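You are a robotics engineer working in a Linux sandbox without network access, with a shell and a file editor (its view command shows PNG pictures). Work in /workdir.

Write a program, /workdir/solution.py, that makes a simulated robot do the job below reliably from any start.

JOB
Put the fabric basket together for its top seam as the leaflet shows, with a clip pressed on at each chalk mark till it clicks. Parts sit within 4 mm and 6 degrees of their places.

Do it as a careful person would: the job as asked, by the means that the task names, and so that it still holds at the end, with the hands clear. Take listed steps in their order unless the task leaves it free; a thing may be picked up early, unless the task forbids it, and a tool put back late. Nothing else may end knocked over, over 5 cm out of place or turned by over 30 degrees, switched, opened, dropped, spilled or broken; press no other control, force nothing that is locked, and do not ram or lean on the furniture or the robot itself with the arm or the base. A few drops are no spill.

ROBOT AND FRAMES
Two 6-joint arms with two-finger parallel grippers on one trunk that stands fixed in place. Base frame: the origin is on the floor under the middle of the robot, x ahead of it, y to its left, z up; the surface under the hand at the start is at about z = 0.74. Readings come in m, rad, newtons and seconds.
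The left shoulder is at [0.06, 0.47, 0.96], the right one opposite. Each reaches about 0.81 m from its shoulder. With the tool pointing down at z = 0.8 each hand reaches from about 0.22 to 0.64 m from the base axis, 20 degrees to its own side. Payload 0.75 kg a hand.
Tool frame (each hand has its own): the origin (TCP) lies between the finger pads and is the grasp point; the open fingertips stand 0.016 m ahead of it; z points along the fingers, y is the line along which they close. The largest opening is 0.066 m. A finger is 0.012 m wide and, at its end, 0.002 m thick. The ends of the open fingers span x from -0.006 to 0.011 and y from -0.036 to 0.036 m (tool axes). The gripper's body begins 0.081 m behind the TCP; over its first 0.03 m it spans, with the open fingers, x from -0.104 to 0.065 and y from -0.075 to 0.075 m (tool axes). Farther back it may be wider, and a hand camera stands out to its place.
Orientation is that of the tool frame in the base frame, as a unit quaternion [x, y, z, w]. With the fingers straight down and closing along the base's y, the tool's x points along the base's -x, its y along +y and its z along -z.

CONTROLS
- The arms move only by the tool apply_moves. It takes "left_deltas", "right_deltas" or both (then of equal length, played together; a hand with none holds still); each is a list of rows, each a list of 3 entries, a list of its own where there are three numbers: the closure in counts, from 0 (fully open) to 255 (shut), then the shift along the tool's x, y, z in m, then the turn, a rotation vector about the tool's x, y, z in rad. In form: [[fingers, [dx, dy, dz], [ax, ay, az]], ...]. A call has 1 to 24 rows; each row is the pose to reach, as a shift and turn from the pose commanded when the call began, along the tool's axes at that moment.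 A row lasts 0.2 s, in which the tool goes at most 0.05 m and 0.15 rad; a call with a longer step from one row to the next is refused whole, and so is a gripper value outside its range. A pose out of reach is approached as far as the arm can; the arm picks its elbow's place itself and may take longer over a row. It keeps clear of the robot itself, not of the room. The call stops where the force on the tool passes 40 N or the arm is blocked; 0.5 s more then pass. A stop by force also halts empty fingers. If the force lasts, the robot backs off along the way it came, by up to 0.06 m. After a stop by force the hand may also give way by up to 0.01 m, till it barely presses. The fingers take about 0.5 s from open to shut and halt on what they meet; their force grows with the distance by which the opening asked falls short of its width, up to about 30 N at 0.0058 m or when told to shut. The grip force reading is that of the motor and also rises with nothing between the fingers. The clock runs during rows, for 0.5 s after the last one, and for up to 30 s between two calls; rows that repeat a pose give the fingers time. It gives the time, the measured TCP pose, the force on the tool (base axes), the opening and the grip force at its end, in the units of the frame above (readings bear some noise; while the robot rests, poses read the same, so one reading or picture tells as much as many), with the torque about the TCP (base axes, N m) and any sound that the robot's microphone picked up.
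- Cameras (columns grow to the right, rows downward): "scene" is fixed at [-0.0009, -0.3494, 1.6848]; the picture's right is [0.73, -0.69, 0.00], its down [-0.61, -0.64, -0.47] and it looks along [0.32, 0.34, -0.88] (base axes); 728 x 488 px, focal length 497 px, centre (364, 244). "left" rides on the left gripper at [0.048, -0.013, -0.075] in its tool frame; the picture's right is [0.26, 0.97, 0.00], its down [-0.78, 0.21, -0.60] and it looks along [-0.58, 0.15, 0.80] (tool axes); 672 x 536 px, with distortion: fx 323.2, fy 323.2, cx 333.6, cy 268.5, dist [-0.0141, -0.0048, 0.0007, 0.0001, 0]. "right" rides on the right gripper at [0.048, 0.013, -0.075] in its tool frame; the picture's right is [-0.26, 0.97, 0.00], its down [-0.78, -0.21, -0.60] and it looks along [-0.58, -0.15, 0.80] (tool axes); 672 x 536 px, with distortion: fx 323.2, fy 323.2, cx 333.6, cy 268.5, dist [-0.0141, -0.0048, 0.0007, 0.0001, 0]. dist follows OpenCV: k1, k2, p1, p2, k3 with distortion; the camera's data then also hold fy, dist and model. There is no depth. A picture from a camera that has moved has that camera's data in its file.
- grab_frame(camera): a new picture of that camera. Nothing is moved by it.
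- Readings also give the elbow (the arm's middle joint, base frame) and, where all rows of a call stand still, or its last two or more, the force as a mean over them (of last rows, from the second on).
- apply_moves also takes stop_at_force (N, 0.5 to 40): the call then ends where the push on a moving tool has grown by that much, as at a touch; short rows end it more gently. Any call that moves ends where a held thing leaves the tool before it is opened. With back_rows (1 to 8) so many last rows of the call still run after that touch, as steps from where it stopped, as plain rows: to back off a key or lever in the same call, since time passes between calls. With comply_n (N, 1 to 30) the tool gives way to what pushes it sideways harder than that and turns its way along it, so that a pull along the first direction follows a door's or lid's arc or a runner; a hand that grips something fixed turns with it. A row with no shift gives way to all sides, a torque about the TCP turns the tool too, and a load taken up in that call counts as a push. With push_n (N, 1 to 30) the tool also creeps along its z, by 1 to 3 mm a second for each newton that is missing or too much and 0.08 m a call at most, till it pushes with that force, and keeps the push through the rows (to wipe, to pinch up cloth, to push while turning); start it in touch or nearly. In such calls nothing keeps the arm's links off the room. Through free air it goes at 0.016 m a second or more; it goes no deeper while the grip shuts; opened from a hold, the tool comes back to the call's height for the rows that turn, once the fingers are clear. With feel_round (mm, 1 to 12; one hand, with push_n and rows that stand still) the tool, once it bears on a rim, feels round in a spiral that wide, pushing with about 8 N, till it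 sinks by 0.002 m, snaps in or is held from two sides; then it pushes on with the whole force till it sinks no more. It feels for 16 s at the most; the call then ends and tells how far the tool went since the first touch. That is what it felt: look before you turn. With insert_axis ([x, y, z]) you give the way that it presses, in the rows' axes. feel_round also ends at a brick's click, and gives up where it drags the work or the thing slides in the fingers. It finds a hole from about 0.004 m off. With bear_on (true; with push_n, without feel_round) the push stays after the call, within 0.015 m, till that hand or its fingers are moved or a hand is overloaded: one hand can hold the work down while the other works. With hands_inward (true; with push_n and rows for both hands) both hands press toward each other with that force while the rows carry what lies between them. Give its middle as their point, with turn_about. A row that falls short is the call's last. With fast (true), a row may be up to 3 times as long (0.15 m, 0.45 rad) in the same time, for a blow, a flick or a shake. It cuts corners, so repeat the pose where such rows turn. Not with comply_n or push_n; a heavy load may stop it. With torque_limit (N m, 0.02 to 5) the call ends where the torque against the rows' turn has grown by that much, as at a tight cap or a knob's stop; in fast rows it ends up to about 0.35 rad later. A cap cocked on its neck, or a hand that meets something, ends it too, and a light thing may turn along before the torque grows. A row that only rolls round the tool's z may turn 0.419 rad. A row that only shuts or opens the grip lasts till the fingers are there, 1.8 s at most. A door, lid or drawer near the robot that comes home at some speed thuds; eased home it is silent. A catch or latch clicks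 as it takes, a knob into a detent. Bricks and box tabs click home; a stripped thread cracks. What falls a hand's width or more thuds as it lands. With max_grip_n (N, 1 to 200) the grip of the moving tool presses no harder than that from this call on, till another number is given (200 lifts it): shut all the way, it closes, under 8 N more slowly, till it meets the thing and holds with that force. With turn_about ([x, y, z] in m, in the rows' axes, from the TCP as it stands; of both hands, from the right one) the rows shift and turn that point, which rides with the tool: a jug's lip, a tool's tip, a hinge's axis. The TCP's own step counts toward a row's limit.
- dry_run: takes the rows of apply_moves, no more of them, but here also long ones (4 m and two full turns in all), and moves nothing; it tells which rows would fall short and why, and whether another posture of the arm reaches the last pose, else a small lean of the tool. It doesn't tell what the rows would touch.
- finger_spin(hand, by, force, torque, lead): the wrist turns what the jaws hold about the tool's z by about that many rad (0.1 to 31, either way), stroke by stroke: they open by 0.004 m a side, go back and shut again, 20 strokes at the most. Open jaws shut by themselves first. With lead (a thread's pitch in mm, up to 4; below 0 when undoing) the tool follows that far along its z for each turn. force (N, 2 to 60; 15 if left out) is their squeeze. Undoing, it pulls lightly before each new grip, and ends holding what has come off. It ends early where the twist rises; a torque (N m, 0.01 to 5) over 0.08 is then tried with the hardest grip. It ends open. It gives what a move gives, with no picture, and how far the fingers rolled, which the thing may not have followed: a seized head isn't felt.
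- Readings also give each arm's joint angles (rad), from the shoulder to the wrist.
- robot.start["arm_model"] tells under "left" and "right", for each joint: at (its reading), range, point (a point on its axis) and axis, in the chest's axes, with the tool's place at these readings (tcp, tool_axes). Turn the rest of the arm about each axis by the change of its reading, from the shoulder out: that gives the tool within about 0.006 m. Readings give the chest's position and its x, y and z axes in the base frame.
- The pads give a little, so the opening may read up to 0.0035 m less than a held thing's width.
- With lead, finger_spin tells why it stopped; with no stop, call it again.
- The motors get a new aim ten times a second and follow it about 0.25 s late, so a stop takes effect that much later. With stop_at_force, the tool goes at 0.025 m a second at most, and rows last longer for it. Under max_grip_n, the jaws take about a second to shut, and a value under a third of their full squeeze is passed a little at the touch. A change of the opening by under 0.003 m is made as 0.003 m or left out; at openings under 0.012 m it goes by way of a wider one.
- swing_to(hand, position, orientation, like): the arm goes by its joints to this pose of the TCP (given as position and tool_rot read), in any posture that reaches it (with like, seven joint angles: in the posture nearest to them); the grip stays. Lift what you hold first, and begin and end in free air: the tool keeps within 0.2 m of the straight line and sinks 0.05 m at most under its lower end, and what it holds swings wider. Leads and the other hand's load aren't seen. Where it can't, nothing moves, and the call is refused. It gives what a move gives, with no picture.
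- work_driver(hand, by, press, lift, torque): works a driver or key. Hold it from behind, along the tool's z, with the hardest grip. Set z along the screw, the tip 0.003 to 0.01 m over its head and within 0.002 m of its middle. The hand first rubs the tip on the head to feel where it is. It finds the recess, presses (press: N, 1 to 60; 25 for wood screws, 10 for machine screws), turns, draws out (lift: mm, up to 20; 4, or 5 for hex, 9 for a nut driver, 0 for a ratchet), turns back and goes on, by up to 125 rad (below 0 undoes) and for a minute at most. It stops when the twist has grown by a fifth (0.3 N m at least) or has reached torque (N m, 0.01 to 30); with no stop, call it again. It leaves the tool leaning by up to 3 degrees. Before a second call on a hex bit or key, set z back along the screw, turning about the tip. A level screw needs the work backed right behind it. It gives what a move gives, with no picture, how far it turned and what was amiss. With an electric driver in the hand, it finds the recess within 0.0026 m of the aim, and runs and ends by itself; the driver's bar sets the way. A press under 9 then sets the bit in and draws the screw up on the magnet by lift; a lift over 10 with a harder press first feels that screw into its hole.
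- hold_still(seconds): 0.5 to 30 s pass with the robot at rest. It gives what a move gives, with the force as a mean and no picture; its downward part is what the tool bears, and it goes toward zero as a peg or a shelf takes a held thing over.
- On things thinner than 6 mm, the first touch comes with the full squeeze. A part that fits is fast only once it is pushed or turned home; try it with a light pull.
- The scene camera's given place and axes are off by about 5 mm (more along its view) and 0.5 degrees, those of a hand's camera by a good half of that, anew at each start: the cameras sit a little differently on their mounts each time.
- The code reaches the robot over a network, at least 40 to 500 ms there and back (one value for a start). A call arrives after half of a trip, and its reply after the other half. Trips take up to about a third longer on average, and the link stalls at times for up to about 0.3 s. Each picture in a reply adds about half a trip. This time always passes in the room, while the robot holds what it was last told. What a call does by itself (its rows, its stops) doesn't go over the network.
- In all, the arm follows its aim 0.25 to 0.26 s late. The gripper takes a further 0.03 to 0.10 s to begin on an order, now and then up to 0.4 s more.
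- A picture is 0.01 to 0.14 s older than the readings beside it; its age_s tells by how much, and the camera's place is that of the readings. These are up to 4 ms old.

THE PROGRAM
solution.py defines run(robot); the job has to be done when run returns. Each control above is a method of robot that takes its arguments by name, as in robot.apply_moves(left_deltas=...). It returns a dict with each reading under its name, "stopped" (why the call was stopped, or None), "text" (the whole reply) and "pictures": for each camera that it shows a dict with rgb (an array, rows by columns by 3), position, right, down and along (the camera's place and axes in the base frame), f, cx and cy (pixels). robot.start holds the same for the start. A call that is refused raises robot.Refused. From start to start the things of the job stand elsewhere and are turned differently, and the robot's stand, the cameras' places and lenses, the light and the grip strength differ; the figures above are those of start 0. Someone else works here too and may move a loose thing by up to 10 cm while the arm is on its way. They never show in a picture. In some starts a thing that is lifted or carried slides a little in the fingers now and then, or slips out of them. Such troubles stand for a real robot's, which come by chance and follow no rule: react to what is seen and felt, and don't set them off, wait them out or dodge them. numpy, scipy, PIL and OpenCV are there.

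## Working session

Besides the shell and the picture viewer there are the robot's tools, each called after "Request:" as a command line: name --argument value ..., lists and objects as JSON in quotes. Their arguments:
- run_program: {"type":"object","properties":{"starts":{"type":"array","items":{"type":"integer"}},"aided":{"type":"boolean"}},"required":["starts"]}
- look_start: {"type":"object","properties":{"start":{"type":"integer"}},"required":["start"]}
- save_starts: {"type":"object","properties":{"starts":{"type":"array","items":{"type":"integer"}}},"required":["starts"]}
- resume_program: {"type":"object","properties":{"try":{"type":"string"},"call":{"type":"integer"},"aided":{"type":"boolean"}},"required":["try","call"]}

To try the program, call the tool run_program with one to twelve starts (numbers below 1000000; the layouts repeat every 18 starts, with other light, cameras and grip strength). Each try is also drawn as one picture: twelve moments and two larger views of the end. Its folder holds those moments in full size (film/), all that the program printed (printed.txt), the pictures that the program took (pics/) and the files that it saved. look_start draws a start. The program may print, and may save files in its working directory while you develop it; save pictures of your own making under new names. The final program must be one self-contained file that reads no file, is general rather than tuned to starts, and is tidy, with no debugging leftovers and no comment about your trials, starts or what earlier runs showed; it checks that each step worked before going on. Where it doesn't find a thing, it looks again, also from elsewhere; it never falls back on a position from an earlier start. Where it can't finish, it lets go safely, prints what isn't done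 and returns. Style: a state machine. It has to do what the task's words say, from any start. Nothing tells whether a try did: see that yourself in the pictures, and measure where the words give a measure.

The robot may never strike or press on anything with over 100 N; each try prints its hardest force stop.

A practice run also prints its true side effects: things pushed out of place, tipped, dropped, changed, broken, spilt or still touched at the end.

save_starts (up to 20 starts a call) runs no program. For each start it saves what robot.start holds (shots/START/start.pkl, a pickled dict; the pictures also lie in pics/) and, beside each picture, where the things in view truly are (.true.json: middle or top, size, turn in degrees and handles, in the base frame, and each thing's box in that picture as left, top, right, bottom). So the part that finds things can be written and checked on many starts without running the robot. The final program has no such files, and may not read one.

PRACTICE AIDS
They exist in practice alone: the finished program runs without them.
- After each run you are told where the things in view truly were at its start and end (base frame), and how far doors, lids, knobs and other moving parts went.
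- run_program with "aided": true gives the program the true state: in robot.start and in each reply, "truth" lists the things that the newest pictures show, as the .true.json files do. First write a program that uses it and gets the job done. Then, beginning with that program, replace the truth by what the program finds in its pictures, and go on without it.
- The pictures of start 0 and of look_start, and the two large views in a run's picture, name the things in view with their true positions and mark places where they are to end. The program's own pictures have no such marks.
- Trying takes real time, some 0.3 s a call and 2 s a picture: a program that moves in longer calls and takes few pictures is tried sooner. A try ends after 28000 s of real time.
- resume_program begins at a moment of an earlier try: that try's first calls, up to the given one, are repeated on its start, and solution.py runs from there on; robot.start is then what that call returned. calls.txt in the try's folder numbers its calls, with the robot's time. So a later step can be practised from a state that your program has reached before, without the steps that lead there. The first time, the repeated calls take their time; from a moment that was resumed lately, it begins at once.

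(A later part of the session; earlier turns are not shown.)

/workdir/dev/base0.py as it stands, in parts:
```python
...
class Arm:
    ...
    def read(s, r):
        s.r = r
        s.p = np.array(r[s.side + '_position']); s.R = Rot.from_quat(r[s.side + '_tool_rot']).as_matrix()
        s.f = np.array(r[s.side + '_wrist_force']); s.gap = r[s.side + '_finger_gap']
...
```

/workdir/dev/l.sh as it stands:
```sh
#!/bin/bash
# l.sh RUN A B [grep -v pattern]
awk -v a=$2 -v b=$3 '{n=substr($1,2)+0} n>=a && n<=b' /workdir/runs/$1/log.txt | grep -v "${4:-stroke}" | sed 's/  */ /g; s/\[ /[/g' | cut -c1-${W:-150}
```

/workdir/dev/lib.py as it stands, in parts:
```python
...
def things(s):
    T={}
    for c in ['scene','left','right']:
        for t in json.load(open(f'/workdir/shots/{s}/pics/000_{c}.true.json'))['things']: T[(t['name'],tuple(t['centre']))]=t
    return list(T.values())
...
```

Request:
run_program --starts '[37,39,41,48,49,50,51,52,40,43,47,53]' --aided true

```text
start 37: the program ran to its end; ended at 1214 s after 617 calls; force stops 1, the hardest at 40 N; side effects: none; picture: runs/033_start37/film.png
truly, at the start (base frame, m): basket shell middle [0.415, 0.081, 0.79], turned -77.0 degrees; striped lining middle [0.517, 0.458, 0.796], turned 120.0 degrees; base pad middle [0.334, 0.374, 0.765], turned -89.0 degrees; long stiffener middle [0.523, -0.148, 0.794], turned -90.0 degrees; short stiffener middle [0.522, -0.3, 0.777], turned -90.0 degrees; basket handle middle [0.419, -0.138, 0.8], turned -90.0 degrees; long stiffener middle [0.473, -0.148, 0.794], turned -90.0 degrees; short stiffener middle [0.472, -0.3, 0.777], turned -90.0 degrees; basket handle middle [0.419, -0.282, 0.8], turned -90.0 degrees; binding clip middle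 [0.391, -0.085, 0.764], turned 34.0 degrees; binding clip middle [0.359, -0.18, 0.769], turned -90.0 degrees; binding clip middle [0.359, -0.24, 0.769], turned -90.0 degrees; binding clip middle [0.386, -0.314, 0.764], turned 15.0 degrees; binding clip middle [0.338, -0.126, 0.764], turned -26.0 degrees; binding clip middle [0.317, -0.21, 0.764], turned -76.0 degrees; binding clip middle [0.299, -0.24, 0.769], turned -90.0 degrees
truly, at the end (base frame, m): basket shell middle [0.513, -0.464, 0.79], turned -1.0 degrees; striped lining middle [0.513, -0.464, 0.792], turned 179.0 degrees; base pad middle [0.512, -0.465, 0.765], turned -1.0 degrees; long stiffener middle [0.512, -0.53, 0.79], turned 179.0 degrees; short stiffener middle [0.423, -0.463, 0.773], turned -91.0 degrees; basket handle middle [0.424, -0.462, 0.854], turned -91.0 degrees; long stiffener middle [0.514, -0.399, 0.79], turned -1.0 degrees; short stiffener middle [0.603, -0.465, 0.773], turned -91.0 degrees; basket handle middle [0.605, -0.466, 0.854], turned -91.0 degrees; binding clip middle [0.535, -0.399, 0.838], turned 0.0 degrees; binding clip middle [0.451, -0.398, 0.838], turned 179.0 degrees; binding clip middle [0.492, -0.529, 0.838], turned 179.0 degrees; binding clip middle [0.45, -0.529, 0.838], turned -2.0 degrees; binding clip middle [0.493, -0.399, 0.838], turned -1.0 degrees; binding clip middle [0.576, -0.53, 0.838], turned 180.0 degrees; binding clip middle [0.534, -0.53, 0.838], turned 179.0 degrees
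Setback in put_insert: the shell is not where it was
Setback in lower_sheet: stopped in row 4 (right hand): the force on the tool changed by as much as was asked; the commanded pose now lies on the row's line, as far along as the tool got
Setback in take_clip: stopped in row 8 (right hand): the force on the tool passed its limit at 40 N (the readings are from after the stop); the commanded pose is now the measured one

start 39: the program ran to its end; ended at 1130 s after 579 calls; force stops 0; side effects: none; picture: runs/033_start39/film.png
truly, at the start (base frame, m): basket shell middle [0.44, 0.083, 0.79], turned -84.0 degrees; striped lining middle [0.49, 0.365, 0.796], turned -94.0 degrees; base pad middle [0.301, 0.312, 0.765], turned -103.0 degrees; long stiffener middle [0.523, -0.148, 0.794], turned -90.0 degrees; short stiffener middle [0.522, -0.3, 0.777], turned -90.0 degrees; basket handle middle [0.419, -0.138, 0.8], turned -90.0 degrees; long stiffener middle [0.473, -0.148, 0.794], turned -90.0 degrees; short stiffener middle [0.472, -0.3, 0.777], turned -90.0 degrees; basket handle middle [0.419, -0.282, 0.8], turned -90.0 degrees; binding clip middle [0.433, -0.039, 0.747], turned -86.0 degrees; binding clip middle [0.376, -0.163, 0.764], turned 92.0 degrees; binding clip middle [0.359, -0.24, 0.769], turned -90.0 degrees; binding clip middle [0.393, -0.305, 0.764], turned -20.0 degrees; binding clip middle [0.296, -0.015, 0.747], turned 164.0 degrees; binding clip middle [0.325, -0.196, 0.764], turned 14.0 degrees; binding clip middle [0.279, -0.213, 0.764], turned -127.0 degrees
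truly, at the end (base frame, m): basket shell middle [0.451, -0.463, 0.79], turned -1.0 degrees; striped lining middle [0.451, -0.463, 0.792], turned -1.0 degrees; base pad middle [0.451, -0.463, 0.765], turned 178.0 degrees; long stiffener middle [0.45, -0.528, 0.79], turned 179.0 degrees; basket handle middle [0.36, -0.461, 0.854], turned -91.0 degrees; long stiffener middle [0.453, -0.398, 0.79], turned -2.0 degrees; basket handle middle [0.541, -0.465, 0.854], turned -92.0 degrees; binding clip middle [0.516, -0.4, 0.838], turned -2.0 degrees; binding clip middle [0.39, -0.397, 0.838], turned 179.0 degrees; binding clip middle [0.47, -0.529, 0.838], turned 179.0 degrees; binding clip middle [0.474, -0.399, 0.838], turned 179.0 degrees; binding clip middle [0.512, -0.53, 0.838], turned -2.0 degrees; binding clip middle [0.432, -0.398, 0.838], turned 178.0 degrees; binding clip middle [0.428, -0.528, 0.838], turned -2.0 degrees; basket parts board middle [0.416, 0.37, 0.744], turned -94.0 degrees; basket parts board middle [0.404, -0.21, 0.756], turned -90.0 degrees
Setback in check_insert: the pad sat too high
Setback in take_clip: the clip is no longer there
Setback in take_clip: there is no clip at this spot

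start 41: the program ran to its end; ended at 1008 s after 562 calls; force stops 0; side effects: basket clip7 on the floor; picture: runs/033_start41/film.png
truly, at the start (base frame, m): basket shell middle [0.488, 0.072, 0.79], turned -96.0 degrees; striped lining middle [0.579, 0.353, 0.796], turned -70.0 degrees; base pad middle [0.415, 0.352, 0.765], turned -89.0 degrees; long stiffener middle [0.623, -0.148, 0.794], turned -90.0 degrees; short stiffener middle [0.622, -0.3, 0.777], turned -90.0 degrees; basket handle middle [0.519, -0.138, 0.8], turned -90.0 degrees; long stiffener middle [0.573, -0.148, 0.794], turned -90.0 degrees; short stiffener middle [0.572, -0.3, 0.777], turned -90.0 degrees; basket handle middle [0.519, -0.282, 0.8], turned -90.0 degrees; binding clip middle [0.419, -0.041, 0.749], turned -8.0 degrees; binding clip middle [0.415, -0.158, 0.764], turned 161.0 degrees; binding clip middle [0.459, -0.24, 0.769], turned -90.0 degrees; binding clip middle [0.4, -0.346, 0.764], turned 162.0 degrees; binding clip middle [0.344, -0.044, 0.756], turned -108.0 degrees; binding clip middle [0.339, -0.182, 0.756], turned 92.0 degrees; binding clip middle [0.38, -0.206, 0.764], turned -1.0 degrees
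truly, at the end (base frame, m): basket shell middle [0.431, -0.47, 0.79], turned 180.0 degrees; striped lining middle [0.431, -0.47, 0.792], turned 180.0 degrees; base pad middle [0.432, -0.47, 0.765], turned 180.0 degrees; long stiffener middle [0.432, -0.535, 0.79], turned 0.0 degrees; short stiffener middle [0.342, -0.469, 0.773], turned -90.0 degrees; basket handle middle [0.34, -0.469, 0.854], turned 90.0 degrees; long stiffener middle [0.432, -0.405, 0.79], turned 0.0 degrees; basket handle middle [0.521, -0.47, 0.854], turned -90.0 degrees; binding clip middle [0.419, -0.041, 0.749], turned -8.0 degrees; binding clip middle [0.368, -0.404, 0.838], turned 180.0 degrees; binding clip middle [0.41, -0.535, 0.838], turned 180.0 degrees; binding clip middle [0.368, -0.534, 0.838], turned 179.0 degrees; binding clip middle [0.41, -0.404, 0.838], turned 180.0 degrees; binding clip middle [0.494, -0.535, 0.838], turned 0.0 degrees; binding clip middle [0.452, -0.535, 0.838], turned 0.0 degrees; binding clip middle [0.343, -0.111, 0.009], turned -25.0 degrees
Setback in lower_sheet: it does not go in
Setback in take_clip: there is no room to take this clip
Setback in take_clip: there is no room to take this clip
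Setback in take_clip: there is no room to take this clip
Setback in take_clip: there is no room to take this clip
Setback in take_clip: there is no room to take this clip
Setback in take_clip: there is no room to take this clip
Setback in take_clip: there is no room to take this clip
Setback in take_clip: there is no room to take this clip
Setback in take_clip: there is no room to take this clip
Setback in take_clip: there is no room to take this clip
Setback in take_clip: there is no room to take this clip
Not done: clip, clip

start 48: the program ran to its end; ended at 1091 s after 585 calls; force stops 0; side effects: none; picture: runs/033_start48/film.png
truly, at the start (base frame, m): basket shell middle [0.411, 0.062, 0.79], turned -94.0 degrees; striped lining middle [0.495, 0.444, 0.796], turned 87.0 degrees; base pad middle [0.325, 0.384, 0.765], turned -100.0 degrees; long stiffener middle [0.523, -0.148, 0.794], turned -90.0 degrees; short stiffener middle [0.522, -0.3, 0.777], turned -90.0 degrees; basket handle middle [0.419, -0.138, 0.8], turned -90.0 degrees; long stiffener middle [0.473, -0.148, 0.794], turned -90.0 degrees; short stiffener middle [0.472, -0.3, 0.777], turned -90.0 degrees; basket handle middle [0.419, -0.282, 0.8], turned -90.0 degrees; binding clip middle [0.443, -0.075, 0.764], turned -93.0 degrees; binding clip middle [0.359, -0.18, 0.769], turned -90.0 degrees; binding clip middle [0.359, -0.24, 0.769], turned -90.0 degrees; binding clip middle [0.386, -0.335, 0.764], turned -76.0 degrees; binding clip middle [0.222, -0.019, 0.749], turned -137.0 degrees; binding clip middle [0.283, -0.154, 0.764], turned -50.0 degrees; binding clip middle [0.325, -0.216, 0.764], turned 61.0 degrees
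truly, at the end (base frame, m): basket shell middle [0.454, -0.471, 0.79], turned 177.0 degrees; striped lining middle [0.454, -0.47, 0.792], turned 177.0 degrees; base pad middle [0.452, -0.472, 0.765], turned 177.0 degrees; long stiffener middle [0.452, -0.535, 0.79], turned 177.0 degrees; basket handle middle [0.365, -0.465, 0.854], turned -93.0 degrees; long stiffener middle [0.457, -0.405, 0.79], turned -3.0 degrees; basket handle middle [0.545, -0.475, 0.854], turned -93.0 degrees; binding clip middle [0.478, -0.407, 0.838], turned 177.0 degrees; binding clip middle [0.394, -0.402, 0.838], turned -3.0 degrees; binding clip middle [0.472, -0.537, 0.838], turned 177.0 degrees; binding clip middle [0.388, -0.532, 0.838], turned 177.0 degrees; binding clip middle [0.222, -0.019, 0.749], turned -137.0 degrees; binding clip middle [0.436, -0.405, 0.838], turned -4.0 degrees; binding clip middle [0.514, -0.539, 0.838], turned -2.0 degrees; binding clip middle [0.43, -0.535, 0.838], turned -3.0 degrees; basket parts board middle [0.4, 0.37, 0.744], turned -100.0 degrees
Setback in check_insert: the pad sat too high
Setback in take_clip: there is no clip at this spot
Setback in take_clip: the clip is no longer there
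Setback in take_clip: there is no room to take this clip
Setback in take_clip: there is no clip at this spot
Setback in take_clip: there is no room to take this clip
Setback in take_clip: there is no room to take this clip
Setback in take_clip: there is no clip at this spot
Setback in take_clip: the clip is no longer there
Setback in take_clip: there is no room to take this clip
Not done: clip

start 49: the program ran to its end; ended at 1305 s after 672 calls; force stops 0; side effects: none; picture: runs/033_start49/film.png
truly, at the start (base frame, m): basket shell middle [0.445, 0.053, 0.79], turned -98.0 degrees; striped lining middle [0.557, 0.411, 0.796], turned 9.0 degrees; base pad middle [0.373, 0.385, 0.765], turned -96.0 degrees; long stiffener middle [0.573, -0.198, 0.794], turned -90.0 degrees; short stiffener middle [0.572, -0.35, 0.777], turned -90.0 degrees; basket handle middle [0.469, -0.188, 0.8], turned -90.0 degrees; long stiffener middle [0.523, -0.198, 0.794], turned -90.0 degrees; short stiffener middle [0.522, -0.35, 0.777], turned -90.0 degrees; basket handle middle [0.469, -0.332, 0.8], turned -90.0 degrees; binding clip middle [0.372, -0.136, 0.764], turned 142.0 degrees; binding clip middle [0.436, -0.202, 0.764], turned -77.0 degrees; binding clip middle [0.409, -0.29, 0.769], turned -90.0 degrees; binding clip middle [0.349, -0.443, 0.747], turned -76.0 degrees; binding clip middle [0.328, -0.127, 0.764], turned -141.0 degrees; binding clip middle [0.325, -0.242, 0.764], turned 32.0 degrees; basket parts board middle [0.457, -0.26, 0.756], turned -90.0 degrees
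truly, at the end (base frame, m): basket shell middle [0.454, -0.525, 0.79], turned 177.0 degrees; striped lining middle [0.454, -0.525, 0.792], turned 177.0 degrees; base pad middle [0.453, -0.525, 0.765], turned -3.0 degrees; long stiffener middle [0.45, -0.59, 0.79], turned 177.0 degrees; short stiffener middle [0.364, -0.519, 0.773], turned -93.0 degrees; basket handle middle [0.365, -0.52, 0.854], turned -93.0 degrees; long stiffener middle [0.457, -0.46, 0.79], turned -3.0 degrees; basket handle middle [0.545, -0.529, 0.854], turned -93.0 degrees; binding clip middle [0.395, -0.457, 0.838], turned 177.0 degrees; binding clip middle [0.514, -0.594, 0.838], turned -4.0 degrees; binding clip middle [0.43, -0.589, 0.838], turned -4.0 degrees; binding clip middle [0.479, -0.461, 0.838], turned -3.0 degrees; binding clip middle [0.437, -0.459, 0.838], turned 176.0 degrees; binding clip middle [0.472, -0.591, 0.838], turned -4.0 degrees; binding clip middle [0.521, -0.464, 0.838], turned 177.0 degrees; binding clip middle [0.388, -0.587, 0.838], turned -4.0 degrees
Setback in take_clip: the grip has missed
Setback in take_clip: there is no clip at this spot

start 50: the program ran to its end; ended at 143 s after 73 calls; force stops 0; side effects: none; picture: runs/033_start50/film.png
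truly, at the start (base frame, m): basket shell middle [0.482, 0.047, 0.79], turned -90.0 degrees; striped lining middle [0.521, 0.313, 0.796], turned -92.0 degrees; base pad middle [0.371, 0.319, 0.765], turned -92.0 degrees; long stiffener middle [0.573, -0.198, 0.794], turned -90.0 degrees; short stiffener middle [0.572, -0.35, 0.777], turned -90.0 degrees; basket handle middle [0.469, -0.188, 0.8], turned -90.0 degrees; long stiffener middle [0.523, -0.198, 0.794], turned -90.0 degrees; short stiffener middle [0.522, -0.35, 0.777], turned -90.0 degrees; basket handle middle [0.469, -0.332, 0.8], turned -90.0 degrees; binding clip middle [0.392, -0.165, 0.764], turned 85.0 degrees; binding clip middle [0.409, -0.23, 0.769], turned -90.0 degrees; binding clip middle [0.409, -0.29, 0.769], turned -90.0 degrees; binding clip middle [0.492, -0.349, 0.764], turned 76.0 degrees; binding clip middle [0.349, -0.17, 0.769], turned -90.0 degrees; binding clip middle [0.325, -0.227, 0.764], turned 145.0 degrees; binding clip middle [0.292, -0.304, 0.749], turned 81.0 degrees
truly, at the end (base frame, m): basket shell middle [0.482, 0.047, 0.79], turned -90.0 degrees; striped lining middle [0.524, 0.369, 0.796], turned -93.0 degrees; base pad middle [0.371, 0.319, 0.765], turned -92.0 degrees; long stiffener middle [0.573, -0.198, 0.794], turned -90.0 degrees; short stiffener middle [0.572, -0.35, 0.777], turned -90.0 degrees; basket handle middle [0.469, -0.188, 0.8], turned -90.0 degrees; long stiffener middle [0.523, -0.198, 0.794], turned -90.0 degrees; short stiffener middle [0.522, -0.35, 0.777], turned -90.0 degrees; basket handle middle [0.469, -0.332, 0.8], turned -90.0 degrees; binding clip middle [0.392, -0.165, 0.764], turned 85.0 degrees; binding clip middle [0.409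, -0.23, 0.769], turned -90.0 degrees; binding clip middle [0.409, -0.29, 0.769], turned -90.0 degrees; binding clip middle [0.492, -0.349, 0.764], turned 76.0 degrees; binding clip middle [0.349, -0.17, 0.769], turned -90.0 degrees; binding clip middle [0.325, -0.227, 0.764], turned 145.0 degrees; binding clip middle [0.292, -0.304, 0.749], turned 81.0 degrees
Setback in put_insert: the part does not hang in the hand as it should
Setback in put_insert: the part does not hang in the hand as it should
Setback in put_insert: the part does not hang in the hand as it should
Setback in put_insert: the part does not hang in the hand as it should
Setback in put_insert: the part does not hang in the hand as it should
Setback in put_insert: the part does not hang in the hand as it should
Setback in put_insert: the part does not hang in the hand as it should
Setback in put_insert: the part does not hang in the hand as it should
Setback in put_insert: the part does not hang in the hand as it should
Not done: lining, pad, long stiffener, long stiffener, short stiffener, short stiffener, handle, handle, clip, clip, clip, clip, clip, clip, clip, clip

start 51: the program ran to its end; ended at 1299 s after 664 calls; force stops 0; side effects: none; picture: runs/033_start51/film.png
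truly, at the start (base frame, m): basket shell middle [0.437, 0.062, 0.79], turned -99.0 degrees; striped lining middle [0.485, 0.391, 0.796], turned -91.0 degrees; base pad middle [0.317, 0.342, 0.765], turned 108.0 degrees; long stiffener middle [0.523, -0.148, 0.794], turned -90.0 degrees; short stiffener middle [0.522, -0.3, 0.777], turned -90.0 degrees; basket handle middle [0.419, -0.138, 0.8], turned -90.0 degrees; long stiffener middle [0.473, -0.148, 0.794], turned -90.0 degrees; short stiffener middle [0.472, -0.3, 0.777], turned -90.0 degrees; basket handle middle [0.419, -0.282, 0.8], turned -90.0 degrees; binding clip middle [0.347, -0.031, 0.756], turned 130.0 degrees; binding clip middle [0.342, -0.139, 0.764], turned 77.0 degrees; binding clip middle [0.359, -0.24, 0.769], turned -90.0 degrees; binding clip middle [0.392, -0.294, 0.764], turned -153.0 degrees; binding clip middle [0.238, -0.062, 0.756], turned 3.0 degrees; binding clip middle [0.236, -0.134, 0.756], turned 114.0 degrees; binding clip middle [0.283, -0.183, 0.764], turned -125.0 degrees
truly, at the end (base frame, m): basket shell middle [0.456, -0.47, 0.79], turned 177.0 degrees; striped lining middle [0.456, -0.469, 0.792], turned 177.0 degrees; base pad middle [0.455, -0.468, 0.765], turned 177.0 degrees; long stiffener middle [0.453, -0.534, 0.79], turned 177.0 degrees; short stiffener middle [0.366, -0.465, 0.773], turned -93.0 degrees; basket handle middle [0.365, -0.464, 0.854], turned -93.0 degrees; long stiffener middle [0.459, -0.405, 0.79], turned -3.0 degrees; basket handle middle [0.547, -0.473, 0.854], turned -93.0 degrees; binding clip middle [0.438, -0.404, 0.838], turned 178.0 degrees; binding clip middle [0.396, -0.401, 0.838], turned -3.0 degrees; binding clip middle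 [0.473, -0.536, 0.838], turned 177.0 degrees; binding clip middle [0.389, -0.532, 0.838], turned 177.0 degrees; binding clip middle [0.522, -0.408, 0.838], turned -3.0 degrees; binding clip middle [0.48, -0.406, 0.838], turned 177.0 degrees; binding clip middle [0.515, -0.538, 0.838], turned 177.0 degrees; binding clip middle [0.431, -0.534, 0.838], turned 177.0 degrees
Setback in take_clip: there is no clip at this spot
Setback in take_clip: there is no clip at this spot
Setback in take_clip: there is no clip at this spot

start 52: the program ran to its end; ended at 1215 s after 610 calls; force stops 0; side effects: none; picture: runs/033_start52/film.png
truly, at the start (base frame, m): basket shell middle [0.485, 0.013, 0.79], turned -77.0 degrees; striped lining middle [0.531, 0.32, 0.796], turned -90.0 degrees; base pad middle [0.366, 0.41, 0.765], turned -67.0 degrees; long stiffener middle [0.573, -0.198, 0.794], turned -90.0 degrees; short stiffener middle [0.572, -0.35, 0.777], turned -90.0 degrees; basket handle middle [0.469, -0.188, 0.8], turned -90.0 degrees; long stiffener middle [0.523, -0.198, 0.794], turned -90.0 degrees; short stiffener middle [0.522, -0.35, 0.777], turned -90.0 degrees; basket handle middle [0.469, -0.332, 0.8], turned -90.0 degrees; binding clip middle [0.431, -0.179, 0.764], turned 59.0 degrees; binding clip middle [0.379, -0.242, 0.764], turned 93.0 degrees; binding clip middle [0.409, -0.29, 0.769], turned -90.0 degrees; binding clip middle [0.409, -0.35, 0.769], turned -90.0 degrees; binding clip middle [0.304, -0.037, 0.749], turned -170.0 degrees; binding clip middle [0.324, -0.259, 0.764], turned 151.0 degrees; binding clip middle [0.316, -0.326, 0.764], turned 172.0 degrees
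truly, at the end (base frame, m): basket shell middle [0.45, -0.519, 0.79], turned 179.0 degrees; striped lining middle [0.45, -0.519, 0.792], turned 179.0 degrees; base pad middle [0.451, -0.52, 0.765], turned -1.0 degrees; long stiffener middle [0.448, -0.584, 0.79], turned 179.0 degrees; short stiffener middle [0.36, -0.517, 0.773], turned -91.0 degrees; basket handle middle [0.359, -0.516, 0.854], turned -91.0 degrees; long stiffener middle [0.451, -0.454, 0.79], turned -1.0 degrees; basket handle middle [0.538, -0.521, 0.854], turned -91.0 degrees; binding clip middle [0.472, -0.454, 0.838], turned -2.0 degrees; binding clip middle [0.43, -0.453, 0.838], turned -1.0 degrees; binding clip middle [0.47, -0.584, 0.838], turned 179.0 degrees; binding clip middle [0.386, -0.583, 0.838], turned -1.0 degrees; binding clip middle [0.514, -0.455, 0.838], turned 179.0 degrees; binding clip middle [0.388, -0.452, 0.838], turned -179.0 degrees; binding clip middle [0.512, -0.585, 0.838], turned -1.0 degrees; binding clip middle [0.428, -0.584, 0.838], turned -2.0 degrees
Setback in check_insert: the lining sat too high
Setback in press_clip: the basket is not where it was
Setback in find_clips: no loose clip is found
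Setback in take_clip: there is no clip at this spot

start 40: the program ran to its end; ended at 1009 s after 503 calls; force stops 0; side effects: none; picture: runs/033_start40/film.png
truly, at the start (base frame, m): basket shell middle [0.496, 0.076, 0.79], turned -76.0 degrees; striped lining middle [0.571, 0.364, 0.796], turned -93.0 degrees; base pad middle [0.421, 0.373, 0.765], turned -93.0 degrees; long stiffener middle [0.623, -0.148, 0.794], turned -90.0 degrees; short stiffener middle [0.622, -0.3, 0.777], turned -90.0 degrees; basket handle middle [0.519, -0.138, 0.8], turned -90.0 degrees; long stiffener middle [0.573, -0.148, 0.794], turned -90.0 degrees; short stiffener middle [0.572, -0.3, 0.777], turned -90.0 degrees; basket handle middle [0.519, -0.282, 0.8], turned -90.0 degrees; binding clip middle [0.46, -0.078, 0.764], turned -126.0 degrees; binding clip middle [0.459, -0.18, 0.769], turned -90.0 degrees; binding clip middle [0.459, -0.24, 0.769], turned -90.0 degrees; binding clip middle [0.439, -0.27, 0.764], turned -6.0 degrees; binding clip middle [0.333, -0.074, 0.756], turned -166.0 degrees; binding clip middle [0.419, -0.15, 0.764], turned 92.0 degrees; binding clip middle [0.376, -0.198, 0.764], turned -93.0 degrees
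truly, at the end (base frame, m): basket shell middle [0.455, -0.47, 0.79], turned -178.0 degrees; striped lining middle [0.455, -0.47, 0.792], turned -178.0 degrees; base pad middle [0.454, -0.471, 0.765], turned 2.0 degrees; long stiffener middle [0.456, -0.535, 0.79], turned 2.0 degrees; short stiffener middle [0.365, -0.474, 0.773], turned 92.0 degrees; basket handle middle [0.364, -0.474, 0.854], turned 92.0 degrees; long stiffener middle [0.453, -0.405, 0.79], turned 2.0 degrees; basket handle middle [0.544, -0.468, 0.854], turned -88.0 degrees; binding clip middle [0.474, -0.404, 0.838], turned -178.0 degrees; binding clip middle [0.519, -0.533, 0.838], turned -178.0 degrees; binding clip middle [0.478, -0.535, 0.838], turned 2.0 degrees; binding clip middle [0.394, -0.537, 0.838], turned -178.0 degrees; binding clip middle [0.515, -0.403, 0.838], turned -179.0 degrees; binding clip middle [0.432, -0.406, 0.838], turned 2.0 degrees; binding clip middle [0.39, -0.407, 0.838], turned -178.0 degrees; binding clip middle [0.436, -0.536, 0.838], turned -178.0 degrees
Setback in lower_sheet: it does not go in

start 43: the program ran to its end; ended at 1152 s after 578 calls; force stops 0; side effects: none; picture: runs/033_start43/film.png
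truly, at the start (base frame, m): basket shell middle [0.428, 0.07, 0.79], turned -85.0 degrees; striped lining middle [0.475, 0.358, 0.796], turned -97.0 degrees; base pad middle [0.326, 0.375, 0.765], turned -97.0 degrees; long stiffener middle [0.523, -0.148, 0.794], turned -90.0 degrees; short stiffener middle [0.522, -0.3, 0.777], turned -90.0 degrees; basket handle middle [0.419, -0.138, 0.8], turned -90.0 degrees; long stiffener middle [0.473, -0.148, 0.794], turned -90.0 degrees; short stiffener middle [0.472, -0.3, 0.777], turned -90.0 degrees; basket handle middle [0.419, -0.282, 0.8], turned -90.0 degrees; binding clip middle [0.359, -0.12, 0.769], turned -90.0 degrees; binding clip middle [0.338, -0.159, 0.764], turned -159.0 degrees; binding clip middle [0.359, -0.24, 0.769], turned -90.0 degrees; binding clip middle [0.327, -0.346, 0.764], turned -47.0 degrees; binding clip middle [0.299, -0.12, 0.769], turned -90.0 degrees; binding clip middle [0.277, -0.205, 0.764], turned 118.0 degrees; binding clip middle [0.299, -0.24, 0.769], turned -90.0 degrees
truly, at the end (base frame, m): basket shell middle [0.475, -0.471, 0.79], turned -179.0 degrees; striped lining middle [0.475, -0.471, 0.792], turned -179.0 degrees; base pad middle [0.475, -0.471, 0.765], turned -179.0 degrees; long stiffener middle [0.477, -0.536, 0.79], turned -179.0 degrees; basket handle middle [0.384, -0.472, 0.854], turned -89.0 degrees; long stiffener middle [0.474, -0.406, 0.79], turned 1.0 degrees; basket handle middle [0.564, -0.468, 0.854], turned -89.0 degrees; binding clip middle [0.495, -0.406, 0.838], turned -180.0 degrees; binding clip middle [0.453, -0.406, 0.838], turned 0.0 degrees; binding clip middle [0.497, -0.536, 0.838], turned -179.0 degrees; binding clip middle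 [0.455, -0.537, 0.838], turned -180.0 degrees; binding clip middle [0.537, -0.405, 0.838], turned -180.0 degrees; binding clip middle [0.411, -0.407, 0.838], turned 1.0 degrees; binding clip middle [0.539, -0.535, 0.838], turned -179.0 degrees; binding clip middle [0.413, -0.537, 0.838], turned 0.0 degrees; basket parts board middle [0.401, 0.366, 0.744], turned -97.0 degrees
Setback in check_insert: the pad sat too high
Setback in lower_sheet: the long stiffener has missed its gap
Setback in press_clip: the clip has not clicked

start 47: the program ran to its end; ended at 1034 s after 508 calls; force stops 0; side effects: none; picture: runs/033_start47/film.png
truly, at the start (base frame, m): basket shell middle [0.435, 0.081, 0.79], turned -88.0 degrees; striped lining middle [0.471, 0.411, 0.796], turned -95.0 degrees; base pad middle [0.319, 0.368, 0.765], turned -90.0 degrees; long stiffener middle [0.523, -0.148, 0.794], turned -90.0 degrees; short stiffener middle [0.522, -0.3, 0.777], turned -90.0 degrees; basket handle middle [0.419, -0.138, 0.8], turned -90.0 degrees; long stiffener middle [0.473, -0.148, 0.794], turned -90.0 degrees; short stiffener middle [0.472, -0.3, 0.777], turned -90.0 degrees; basket handle middle [0.419, -0.282, 0.8], turned -90.0 degrees; binding clip middle [0.393, -0.052, 0.756], turned -82.0 degrees; binding clip middle [0.334, -0.207, 0.764], turned 109.0 degrees; binding clip middle [0.359, -0.24, 0.769], turned -90.0 degrees; binding clip middle [0.314, -0.275, 0.764], turned -136.0 degrees; binding clip middle [0.268, -0.043, 0.756], turned 0.0 degrees; binding clip middle [0.283, -0.175, 0.764], turned 117.0 degrees; binding clip middle [0.278, -0.237, 0.764], turned 10.0 degrees
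truly, at the end (base frame, m): basket shell middle [0.446, -0.465, 0.79], turned -1.0 degrees; striped lining middle [0.446, -0.465, 0.792], turned 179.0 degrees; base pad middle [0.447, -0.464, 0.765], turned 0.0 degrees; long stiffener middle [0.447, -0.53, 0.79], turned 180.0 degrees; basket handle middle [0.356, -0.464, 0.854], turned -91.0 degrees; long stiffener middle [0.448, -0.4, 0.79], turned -1.0 degrees; basket handle middle [0.536, -0.466, 0.854], turned -91.0 degrees; binding clip middle [0.468, -0.4, 0.838], turned -2.0 degrees; binding clip middle [0.384, -0.399, 0.838], turned 179.0 degrees; binding clip middle [0.425, -0.53, 0.838], turned 180.0 degrees; binding clip middle [0.383, -0.529, 0.838], turned 179.0 degrees; binding clip middle [0.51, -0.4, 0.838], turned -1.0 degrees; binding clip middle [0.426, -0.4, 0.838], turned -1.0 degrees; binding clip middle [0.509, -0.531, 0.838], turned -1.0 degrees; binding clip middle [0.467, -0.53, 0.838], turned -1.0 degrees; basket parts board middle [0.395, 0.368, 0.744], turned -90.0 degrees

start 53: the program ran to its end; ended at 1052 s after 571 calls; force stops 1, the hardest at 42 N; side effects: none; picture: runs/033_start53/film.png
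truly, at the start (base frame, m): basket shell middle [0.485, 0.047, 0.79], turned -86.0 degrees; striped lining middle [0.562, 0.321, 0.796], turned -86.0 degrees; base pad middle [0.381, 0.315, 0.765], turned -88.0 degrees; long stiffener middle [0.573, -0.198, 0.794], turned -90.0 degrees; short stiffener middle [0.572, -0.35, 0.777], turned -90.0 degrees; basket handle middle [0.469, -0.188, 0.8], turned -90.0 degrees; long stiffener middle [0.523, -0.198, 0.794], turned -90.0 degrees; short stiffener middle [0.522, -0.35, 0.777], turned -90.0 degrees; basket handle middle [0.469, -0.332, 0.8], turned -90.0 degrees; binding clip middle [0.423, -0.09, 0.756], turned -5.0 degrees; binding clip middle [0.409, -0.23, 0.769], turned -90.0 degrees; binding clip middle [0.409, -0.29, 0.769], turned -90.0 degrees; binding clip middle [0.409, -0.35, 0.769], turned -90.0 degrees; binding clip middle [0.332, -0.121, 0.764], turned -142.0 degrees; binding clip middle [0.39, -0.161, 0.764], turned 41.0 degrees; binding clip middle [0.286, -0.263, 0.747], turned 120.0 degrees
truly, at the end (base frame, m): basket shell middle [0.445, -0.512, 0.79], turned -2.0 degrees; striped lining middle [0.445, -0.512, 0.792], turned -2.0 degrees; base pad middle [0.446, -0.511, 0.765], turned -3.0 degrees; long stiffener middle [0.443, -0.577, 0.79], turned 178.0 degrees; basket handle middle [0.355, -0.508, 0.854], turned -93.0 degrees; long stiffener middle [0.448, -0.447, 0.79], turned -2.0 degrees; basket handle middle [0.536, -0.516, 0.854], turned -92.0 degrees; binding clip middle [0.469, -0.448, 0.838], turned 177.0 degrees; binding clip middle [0.505, -0.58, 0.838], turned 177.0 degrees; binding clip middle [0.463, -0.578, 0.838], turned -3.0 degrees; binding clip middle [0.427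, -0.446, 0.838], turned 178.0 degrees; binding clip middle [0.385, -0.444, 0.838], turned -3.0 degrees; binding clip middle [0.511, -0.45, 0.838], turned 177.0 degrees; binding clip middle [0.421, -0.576, 0.838], turned -2.0 degrees; basket parts board middle [0.457, 0.318, 0.744], turned -88.0 degrees; basket parts board middle [0.455, -0.26, 0.756], turned -90.0 degrees
Setback in check_insert: the pad sat too high
Setback in take_clip: stopped in row 8 (right hand): the force on the tool passed its limit at 42 N (the readings are from after the stop); the commanded pose is now the measured one
```

```bash
cd /workdir; W=150 dev/l.sh 033_start50 18 50 "stroke"; ls runs/033_start50/*.jpg | xargs -n1 basename | tr '\n' ' '
```

```text
[18] locate shell 0 0.91 231 [477.42 39.14 741.08] yaw -90.1 lean [0.5 0.23]
[18] learn [479.42 39.06 740.35] yaw -90.5 lean [0.26 0.14] [-0. 0.29 -0.48 -2.41 -0.66 -0.29]
[20] locate shell 0 0.94 223 [481.26 40.61 739.82] yaw -90.5 lean [-0.45 -0.17]
[20] learn [481.31 40.57 739.87] yaw -90.3 lean [-0.44 -0.12] [-0. 0.28 -0.48 -2.41 -0.68 -0.42]
[20] STATE take_insert t=43
[22] locate lining 0 0.91 144 [524.76 301.25 748.55] yaw 87.2 lean [0.14 0.36]
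[24] locate lining 1 0.92 152 [523.51 304.24 749.03] yaw 87.2 lean [-0.24 0.28]
[27] before 0.50 89 [2.58 0.02 -0.97] rot [0.05 -0.02 -0.6 ]
[30] grasp [54.3 62.3 88. ] rot [180. -0. 0.] [0.33 0.06 -0.73] rot [-0.07 -0.16 -0. ] 0.0021
[31] STATE put_insert t=61
[33] in hand 0.36 27 [-0.39 1.15 -1.16] rot [0.5 -0.05 -0.27]
[33] SETBACK in put_insert: the part does not hang in the hand as it should
[33] STATE recover t=66
[34] STATE put_insert t=68
[36] in hand 0.33 25 [-0.49 1.16 -1.26] rot [0.53 -0. -0.25]
[36] SETBACK in put_insert: the part does not hang in the hand as it should
[36] STATE recover t=70
[37] STATE put_insert t=72
[39] in hand 0.34 26 [-0.66 1.19 -0.21] rot [0.52 0.26 -0.24]
[39] SETBACK in put_insert: the part does not hang in the hand as it should
[39] STATE recover t=73
[40] STATE find_basket t=75
[43] locate shell 0 0.96 211 [481.62 46.59 739.5 ] yaw -90.8 lean [-0.61 0.13]
[44] STATE put_insert t=88
[46] in hand 0.34 26 [-0.34 1.18 -1.19] rot [0.52 -0.16 -0.27]
[46] SETBACK in put_insert: the part does not hang in the hand as it should
[46] STATE recover t=92
[47] STATE put_insert t=94
[49] in hand 0.34 26 [-0.39 1.13 -1.14] rot [0.52 -0.05 -0.22]
[49] SETBACK in put_insert: the part does not hang in the hand as it should
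[49] STATE recover t=96
[50] STATE put_insert t=98
d0003_rack.jpg d0005_rack.jpg d0007_rack.jpg d0009_rack.jpg d0011_shell.jpg d0014_shell.jpg d0016_shell.jpg d0018_shell.jpg d0020_shell.jpg d0022_lining.jpg d0024_lining.jpg d0027_before.jpg d0033_held.jpg d0036_held.jpg d0039_held.jpg d0043_shell.jpg d0046_held.jpg d0049_held.jpg d0052_held.jpg d0056_shell.jpg d0059_held.jpg d0062_held.jpg d0065_held.jpg 
```

```bash
cd /workdir && R=runs/033_start50; python3 dev/mont.py -c 3 -s 0.55 $R/d0024_lining.jpg $R/d0027_before.jpg $R/d0033_held.jpg; grep -h "before 0\|before 1" runs/03[013]_*/log.txt | awk '{print $3}' | sort -n | tr '\n' ' '; grep -l "no longer there" runs/*/printed.txt
```

```text
0.50 0.74 0.80 0.81 0.81 0.82 0.84 0.84 0.84 0.84 0.85 0.85 0.85 0.85 0.86 0.86 0.87 0.87 0.87 0.87 0.88 0.88 0.88 0.88 0.88 0.89 0.89 0.89 0.89 0.90 0.90 0.90 0.90 0.90 0.90 0.91 0.91 0.91 0.91 0.92 0.92 0.93 0.93 0.93 0.93 0.93 0.93 0.94 0.94 0.94 0.94 0.95 0.96 0.97 0.97 0.97 0.97 0.98 0.98 0.98 0.98 0.98 0.98 0.98 0.98 0.98 0.98 0.98 0.99 0.99 0.99 0.99 0.99 0.99 0.99 0.99 0.99 0.99 0.99 0.99 runs/020_start1/printed.txt
runs/033_start39/printed.txt
runs/033_start48/printed.txt
```

View /workdir/v/a.png

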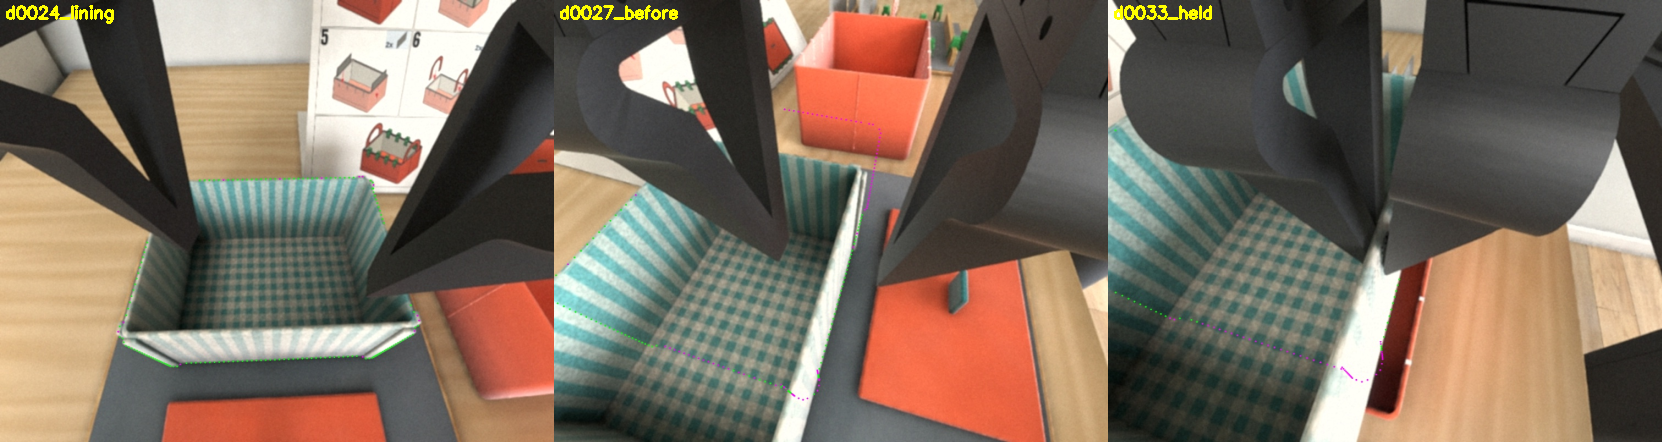

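```bash
cd /workdir && W=130 dev/l.sh 033_start41 290 600 "stroke\|TRUE\|match\|basket\|miss\|press \|sink\|down" | head -150
```

```text
[291] in hand 0.98 50 [-0.52 0.09 -0.05] rot [0.02 0.58 0.05]
[291] gap 0.80 220 [-0.5 0.25 0. ]
[296] gap 0.80 121 [-0. 0.5 0. ]
[296] STATE lower_sheet t=541
[301] gap 0.80 113 [0.25 -0.5 0. ]
[301] in hand 0.95 36 [-0.53 0.01 0.48] rot [-0.01 0.51 0.13]
[305] STATE check_sheet t=557
[308] check 0.69 68 [1.14 -0.71 2.43] rot [-2.03 -0.46 -0.01]
[308] STATE take_clip t=564
[308] STATE find_clips t=564
[310] locate rack 0 0.98 297 [503.95 -202. 740.55] yaw 0.3 lean [0.57 -0.12]
[312] spots [[339.0, -179.0], [379.0, -200.0], [401.0, -337.0], [413.0, -157.0]]
[314] spots [[339.0, -179.0], [379.0, -200.0], [401.0, -337.0], [413.0, -157.0], [460.0, -238.0], [341.0, -35.0], [414.0, -36.0]]
[316] spots [[339.0, -179.0], [379.0, -200.0], [401.0, -337.0], [413.0, -157.0], [460.0, -238.0], [341.0, -35.0], [414.0, -36.0]]
[318] spots [[339.0, -179.0], [379.0, -200.0], [401.0, -337.0], [413.0, -157.0], [460.0, -238.0], [341.0, -35.0], [414.0, -36.0]]
[320] spots [[339.0, -179.0], [379.0, -200.0], [401.0, -337.0], [413.0, -157.0], [460.0, -238.0], [341.0, -35.0], [414.0, -36.0]]
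[322] spots [[339.0, -179.0], [379.0, -200.0], [401.0, -337.0], [413.0, -157.0], [460.0, -238.0], [341.0, -35.0], [414.0, -36.0], 
[322] STATE take_clip t=583
[326] clip upright [399.83 -338.36 748. ] yaw 163.5 lean [0. 0.] 0.92
[326] grip [1.59 0. 41.7 ] rot [0. 175. 0.] 5 5
[330] before [399.33 -339.36 748. ] yaw 163.5 lean [0. 0.] 0.82
[333] grasp [1.59 0. 41.7 ] rot [0. 175. 0.] [0.26 0.8 -0.85] rot [-0.27 -0.01 0.19] 0.0108
[334] STATE press_clip t=608
[339] in hand 0.81 42 [0.23 0.15 -0.01] rot [-0.1 -0.01 -0.01] tilt 0 true 0 [-3. -5. -0.]
[343] in hand 0.81 51 [0.27 0. -0.01] rot [-0.13 -0.01 -0.01] tilt 0 true 1 [-3. -5. -1.]
[346] ## None snap
[349] STATE take_clip t=644
[355] clip upright [456.75 -233.09 753. ] yaw 90.0 lean [0. 0.] 0.93
[355] grip [3. 0. 41.5] rot [0. 180. 0.] 0 0
[358] before [456.25 -232.09 753. ] yaw 90.0 lean [0. 0.] 0.86
[361] grasp [3. 0. 41.5] rot [0. 180. 0.] [0.41 -0.49 0.7 ] rot [0.16 0.32 -0.35] 0.0108
[362] STATE press_clip t=669
[364] in hand 0.88 41 [0.42 0.04 0.01] rot [-0.02 -0.01 0. ] tilt 1 true 1 [-3. -6. -0.]
[368] in hand 0.88 56 [0.17 0.25 0.03] rot [0.13 0.01 0.03] tilt 0 true 0 [-2. -6. -0.]
[370] in hand 0.87 38 [0.27 0.1 0.01] rot [0.01 -0. 0.01] tilt 0 true 1 [-3. -6. -1.]
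[373] ## None snap
[376] STATE take_clip t=692
[381] clip upright [377.03 -198.5 748. ] yaw 0.0 lean [0. 0.] 0.90
[381] grip [3. 0. 41.5] rot [0. 180. 0.] 0 0
[384] before [377.03 -199. 748. ] yaw 0.0 lean [0. 0.] 0.86
[387] grasp [3. 0. 41.5] rot [0. 180. 0.] [-0.34 0.27 -0.35] rot [0.12 0.13 -0.23] 0.0108
[388] STATE press_clip t=715
[390] in hand 0.85 39 [0.09 0.3 -0.01] rot [0.1 -0.01 -0.01] tilt 0 true 2 [-3. -6. -0.]
[392] in hand 0.85 39 [0.06 0.26 -0.02] rot [0.04 -0.01 0. ] tilt 0 true 1 [-3. -6. -0.]
[395] ## None snap
[398] STATE take_clip t=729
[403] clip upright [336.08 -175.98 740. ] yaw 90.0 lean [0. 0.] 0.89
[403] grip [1.59 0. 41.7 ] rot [0. 175. -0.] 5 5
[406] before [336.08 -174.98 740. ] yaw 90.0 lean [0. 0.] 0.88
[410] grasp [1.59 0. 41.7 ] rot [0. 175. -0.] [-0.12 1.17 0.56] rot [-0.07 -0.11 -0.04] 0.0108
[411] STATE press_clip t=753
[413] in hand 0.87 50 [-0.45 0.17 -0.04] rot [0.18 -0.01 0.02] tilt 0 true 1 [-4. -7. -0.]
[415] in hand 0.87 51 [-0.48 0.12 -0.04] rot [0.12 -0.01 0.03] tilt 0 true 1 [-3. -7. 1.]
[418] ## None snap
[421] STATE take_clip t=768
[426] clip upright [411.34 -151.32 748. ] yaw 159.0 lean [0. 0.] 0.92
[426] grip [-4.38 0. 41.18] rot [179.83 -0. 7.85] 5 5
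[429] before [411.84 -150.82 748. ] yaw 159.0 lean [0. 0.] 0.84
[433] grasp [-4.38 0. 41.18] rot [179.83 -0. 7.85] [0.73 -0.62 -1.01] rot [0.06 -0.13 0.36] 0.0108
[434] STATE press_clip t=795
[436] in hand 0.89 48 [0.57 -0. -0.03] rot [-0.08 0. 0.02] tilt 0 true 0 [-1. -6. -0.]
[439] in hand 0.88 50 [0.58 -0.04 -0.03] rot [-0.08 0. 0.01] tilt 0 true 0 [-1. -6. -1.]
[443] in hand 0.88 49 [0.58 -0.03 -0.03] rot [-0.14 0. 0.03] tilt 0 true 0 [-1. -6. -1.]
[447] in hand 0.88 53 [0.59 -0.09 -0.03] rot [-0.24 0. 0.03] tilt 0 true 0 [-2. -6. -1.]
[450] ## None snap
[453] STATE take_clip t=825
[458] clip on a leg [414.02 -39.24 740. ] yaw -1.5 lean [0. 0.] 0.84
[458] SETBACK in take_clip: there is no room to take this clip
[458] STATE recover t=834
[460] STATE take_clip t=838
[465] clip on a leg [414.75 -32.35 740. ] yaw 172.5 lean [0. 0.] 0.93
[465] SETBACK in take_clip: there is no room to take this clip
[465] STATE recover t=847
[467] STATE take_clip t=850
[472] clip upright [339.93 -37.67 740. ] yaw 69.0 lean [0. 0.] 0.77
[472] grip [3. 0. 41.5] rot [0. 180. 0.] 0 0
[475] before [338.93 -36.67 740. ] yaw 69.0 lean [0. 0.] 0.87
[478] grasp [3. 0. 41.5] rot [0. 180. 0.] [0.24 -0.93 -1.27] rot [0.15 -0.02 0.01] 0.0108
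[479] STATE press_clip t=870
[481] in hand 0.88 46 [-0.52 0.01 -0.04] rot [0.19 -0.01 0.02] tilt 0 true 1 [-2. -6. 1.]
[485] in hand 0.88 48 [-0.56 0.09 -0.03] rot [0.26 -0. 0.01] tilt 1 true 1 [-1. -6. 0.]
[488] ## None snap
[491] STATE take_clip t=889
[496] clip on a leg [415.03 -32.52 740. ] yaw 171.0 lean [0. 0.] 0.94
[496] SETBACK in take_clip: there is no room to take this clip
[496] STATE recover t=898
[498] STATE take_clip t=900
[503] clip on a leg [414.72 -32.56 740. ] yaw 172.5 lean [0. 0.] 0.93
[503] SETBACK in take_clip: there is no room to take this clip
[503] STATE recover t=909
[505] STATE take_clip t=912
[510] clip on a leg [415.49 -32.24 740. ] yaw 172.5 lean [0. 0.] 0.92
[510] SETBACK in take_clip: there is no room to take this clip
[510] STATE recover t=919
[512] STATE take_clip t=922
[518] clip on a leg [415.2 -32.28 740. ] yaw 171.0 lean [0. 0.] 0.94
[518] SETBACK in take_clip: there is no room to take this clip
[518] STATE recover t=933
[520] STATE take_clip t=937
[525] clip on a leg [414.46 -32.46 740. ] yaw 172.5 lean [0. 0.] 0.92
[525] SETBACK in take_clip: there is no room to take this clip
[525] STATE recover t=945
[527] STATE take_clip t=948
[532] clip on a leg [415.16 -32.5 740. ] yaw 172.5 lean [0. 0.] 0.92
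[532] SETBACK in take_clip: there is no room to take this clip
[532] STATE recover t=955
[534] STATE take_clip t=958
[540] clip on a leg [414.93 -32.68 740. ] yaw 171.0 lean [0. 0.] 0.93
[540] SETBACK in take_clip: there is no room to take this clip
[540] STATE recover t=970
[542] STATE take_clip t=973
[547] clip on a leg [414.63 -32.22 740. ] yaw 172.5 lean [0. 0.] 0.93
[547] SETBACK in take_clip: there is no room to take this clip
[547] STATE recover t=981
[549] STATE take_clip t=984
[554] clip on a leg [414.9 -31.89 740. ] yaw 172.5 lean [0. 0.] 0.93
[554] SETBACK in take_clip: there is no room to take this clip
[554] STATE recover t=991
```

```bash
cd /workdir && grep -n "spots\|##\|bench" runs/033_start41/log.txt | head -12 | sed 's/  */ /g' | cut -c1-220; grep -n "spots" runs/031_start41/log.txt | head -8| cut -c1-220;  python3 - <<'E'
exec(open('dev/lib.py').read())
for t in things(5):
    if 'clip' in t['name']: print(t['centre'],t['yaw'],t['tilt'])
E
grep "spots" runs/033_start41/log.txt | sed -n '8,20p' | cut -c100-220; ls runs/033_start41/*spots.jpg | xargs -n1 basename | tr '\n' ' '
```

```text
77:[80] spots [[339.0, -179.0], [368.0, -295.0], [379.0, -202.0], [401.0, -338.0], [414.0, -156.0]]
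78:[82] spots [[339.0, -179.0], [368.0, -295.0], [379.0, -202.0], [401.0, -338.0], [414.0, -156.0], [460.0, -240.0], [340.0, -36.0], [413.0, -37.0]]
79:[82] STATE choose_bench t=155
80:[82] bench [ 434.22 -464.97 740. ] yaw 0.0 lean [0. 0.] []
209:[210] ## None thud, thud
334:[312] spots [[339.0, -179.0], [379.0, -200.0], [401.0, -337.0], [413.0, -157.0]]
335:[314] spots [[339.0, -179.0], [379.0, -200.0], [401.0, -337.0], [413.0, -157.0], [460.0, -238.0], [341.0, -35.0], [414.0, -36.0]]
336:[316] spots [[339.0, -179.0], [379.0, -200.0], [401.0, -337.0], [413.0, -157.0], [460.0, -238.0], [341.0, -35.0], [414.0, -36.0]]
337:[318] spots [[339.0, -179.0], [379.0, -200.0], [401.0, -337.0], [413.0, -157.0], [460.0, -238.0], [341.0, -35.0], [414.0, -36.0]]
338:[320] spots [[339.0, -179.0], [379.0, -200.0], [401.0, -337.0], [413.0, -157.0], [460.0, -238.0], [341.0, -35.0], [414.0, -36.0]]
339:[322] spots [[339.0, -179.0], [379.0, -200.0], [401.0, -337.0], [413.0, -157.0], [460.0, -238.0], [341.0, -35.0], [414.0, -36.0], [422.0, -53.0]]
360:[346] ## None snap
76:[77]   spots [[366.0, -295.0], [377.0, -199.0], [412.0, -149.0], [400.0, -338.0], [459.0, -225.0]]
[0.419, -0.041, 0.749] -8.0 99
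[0.415, -0.158, 0.764] 161.0 0
[0.459, -0.24, 0.769] -90.0 0
[0.4, -0.346, 0.764] 162.0 0
[0.344, -0.044, 0.756] -108.0 0
[0.339, -0.182, 0.756] 92.0 0
[0.38, -0.206, 0.764] -1.0 0
 [341.0, -35.0], [414.0, -36.0], [422.0, -53.0]]
d0080_spots.jpg d0082_spots.jpg d0312_spots.jpg d0314_spots.jpg d0316_spots.jpg d0318_spots.jpg d0320_spots.jpg d0322_spots.jpg 
```

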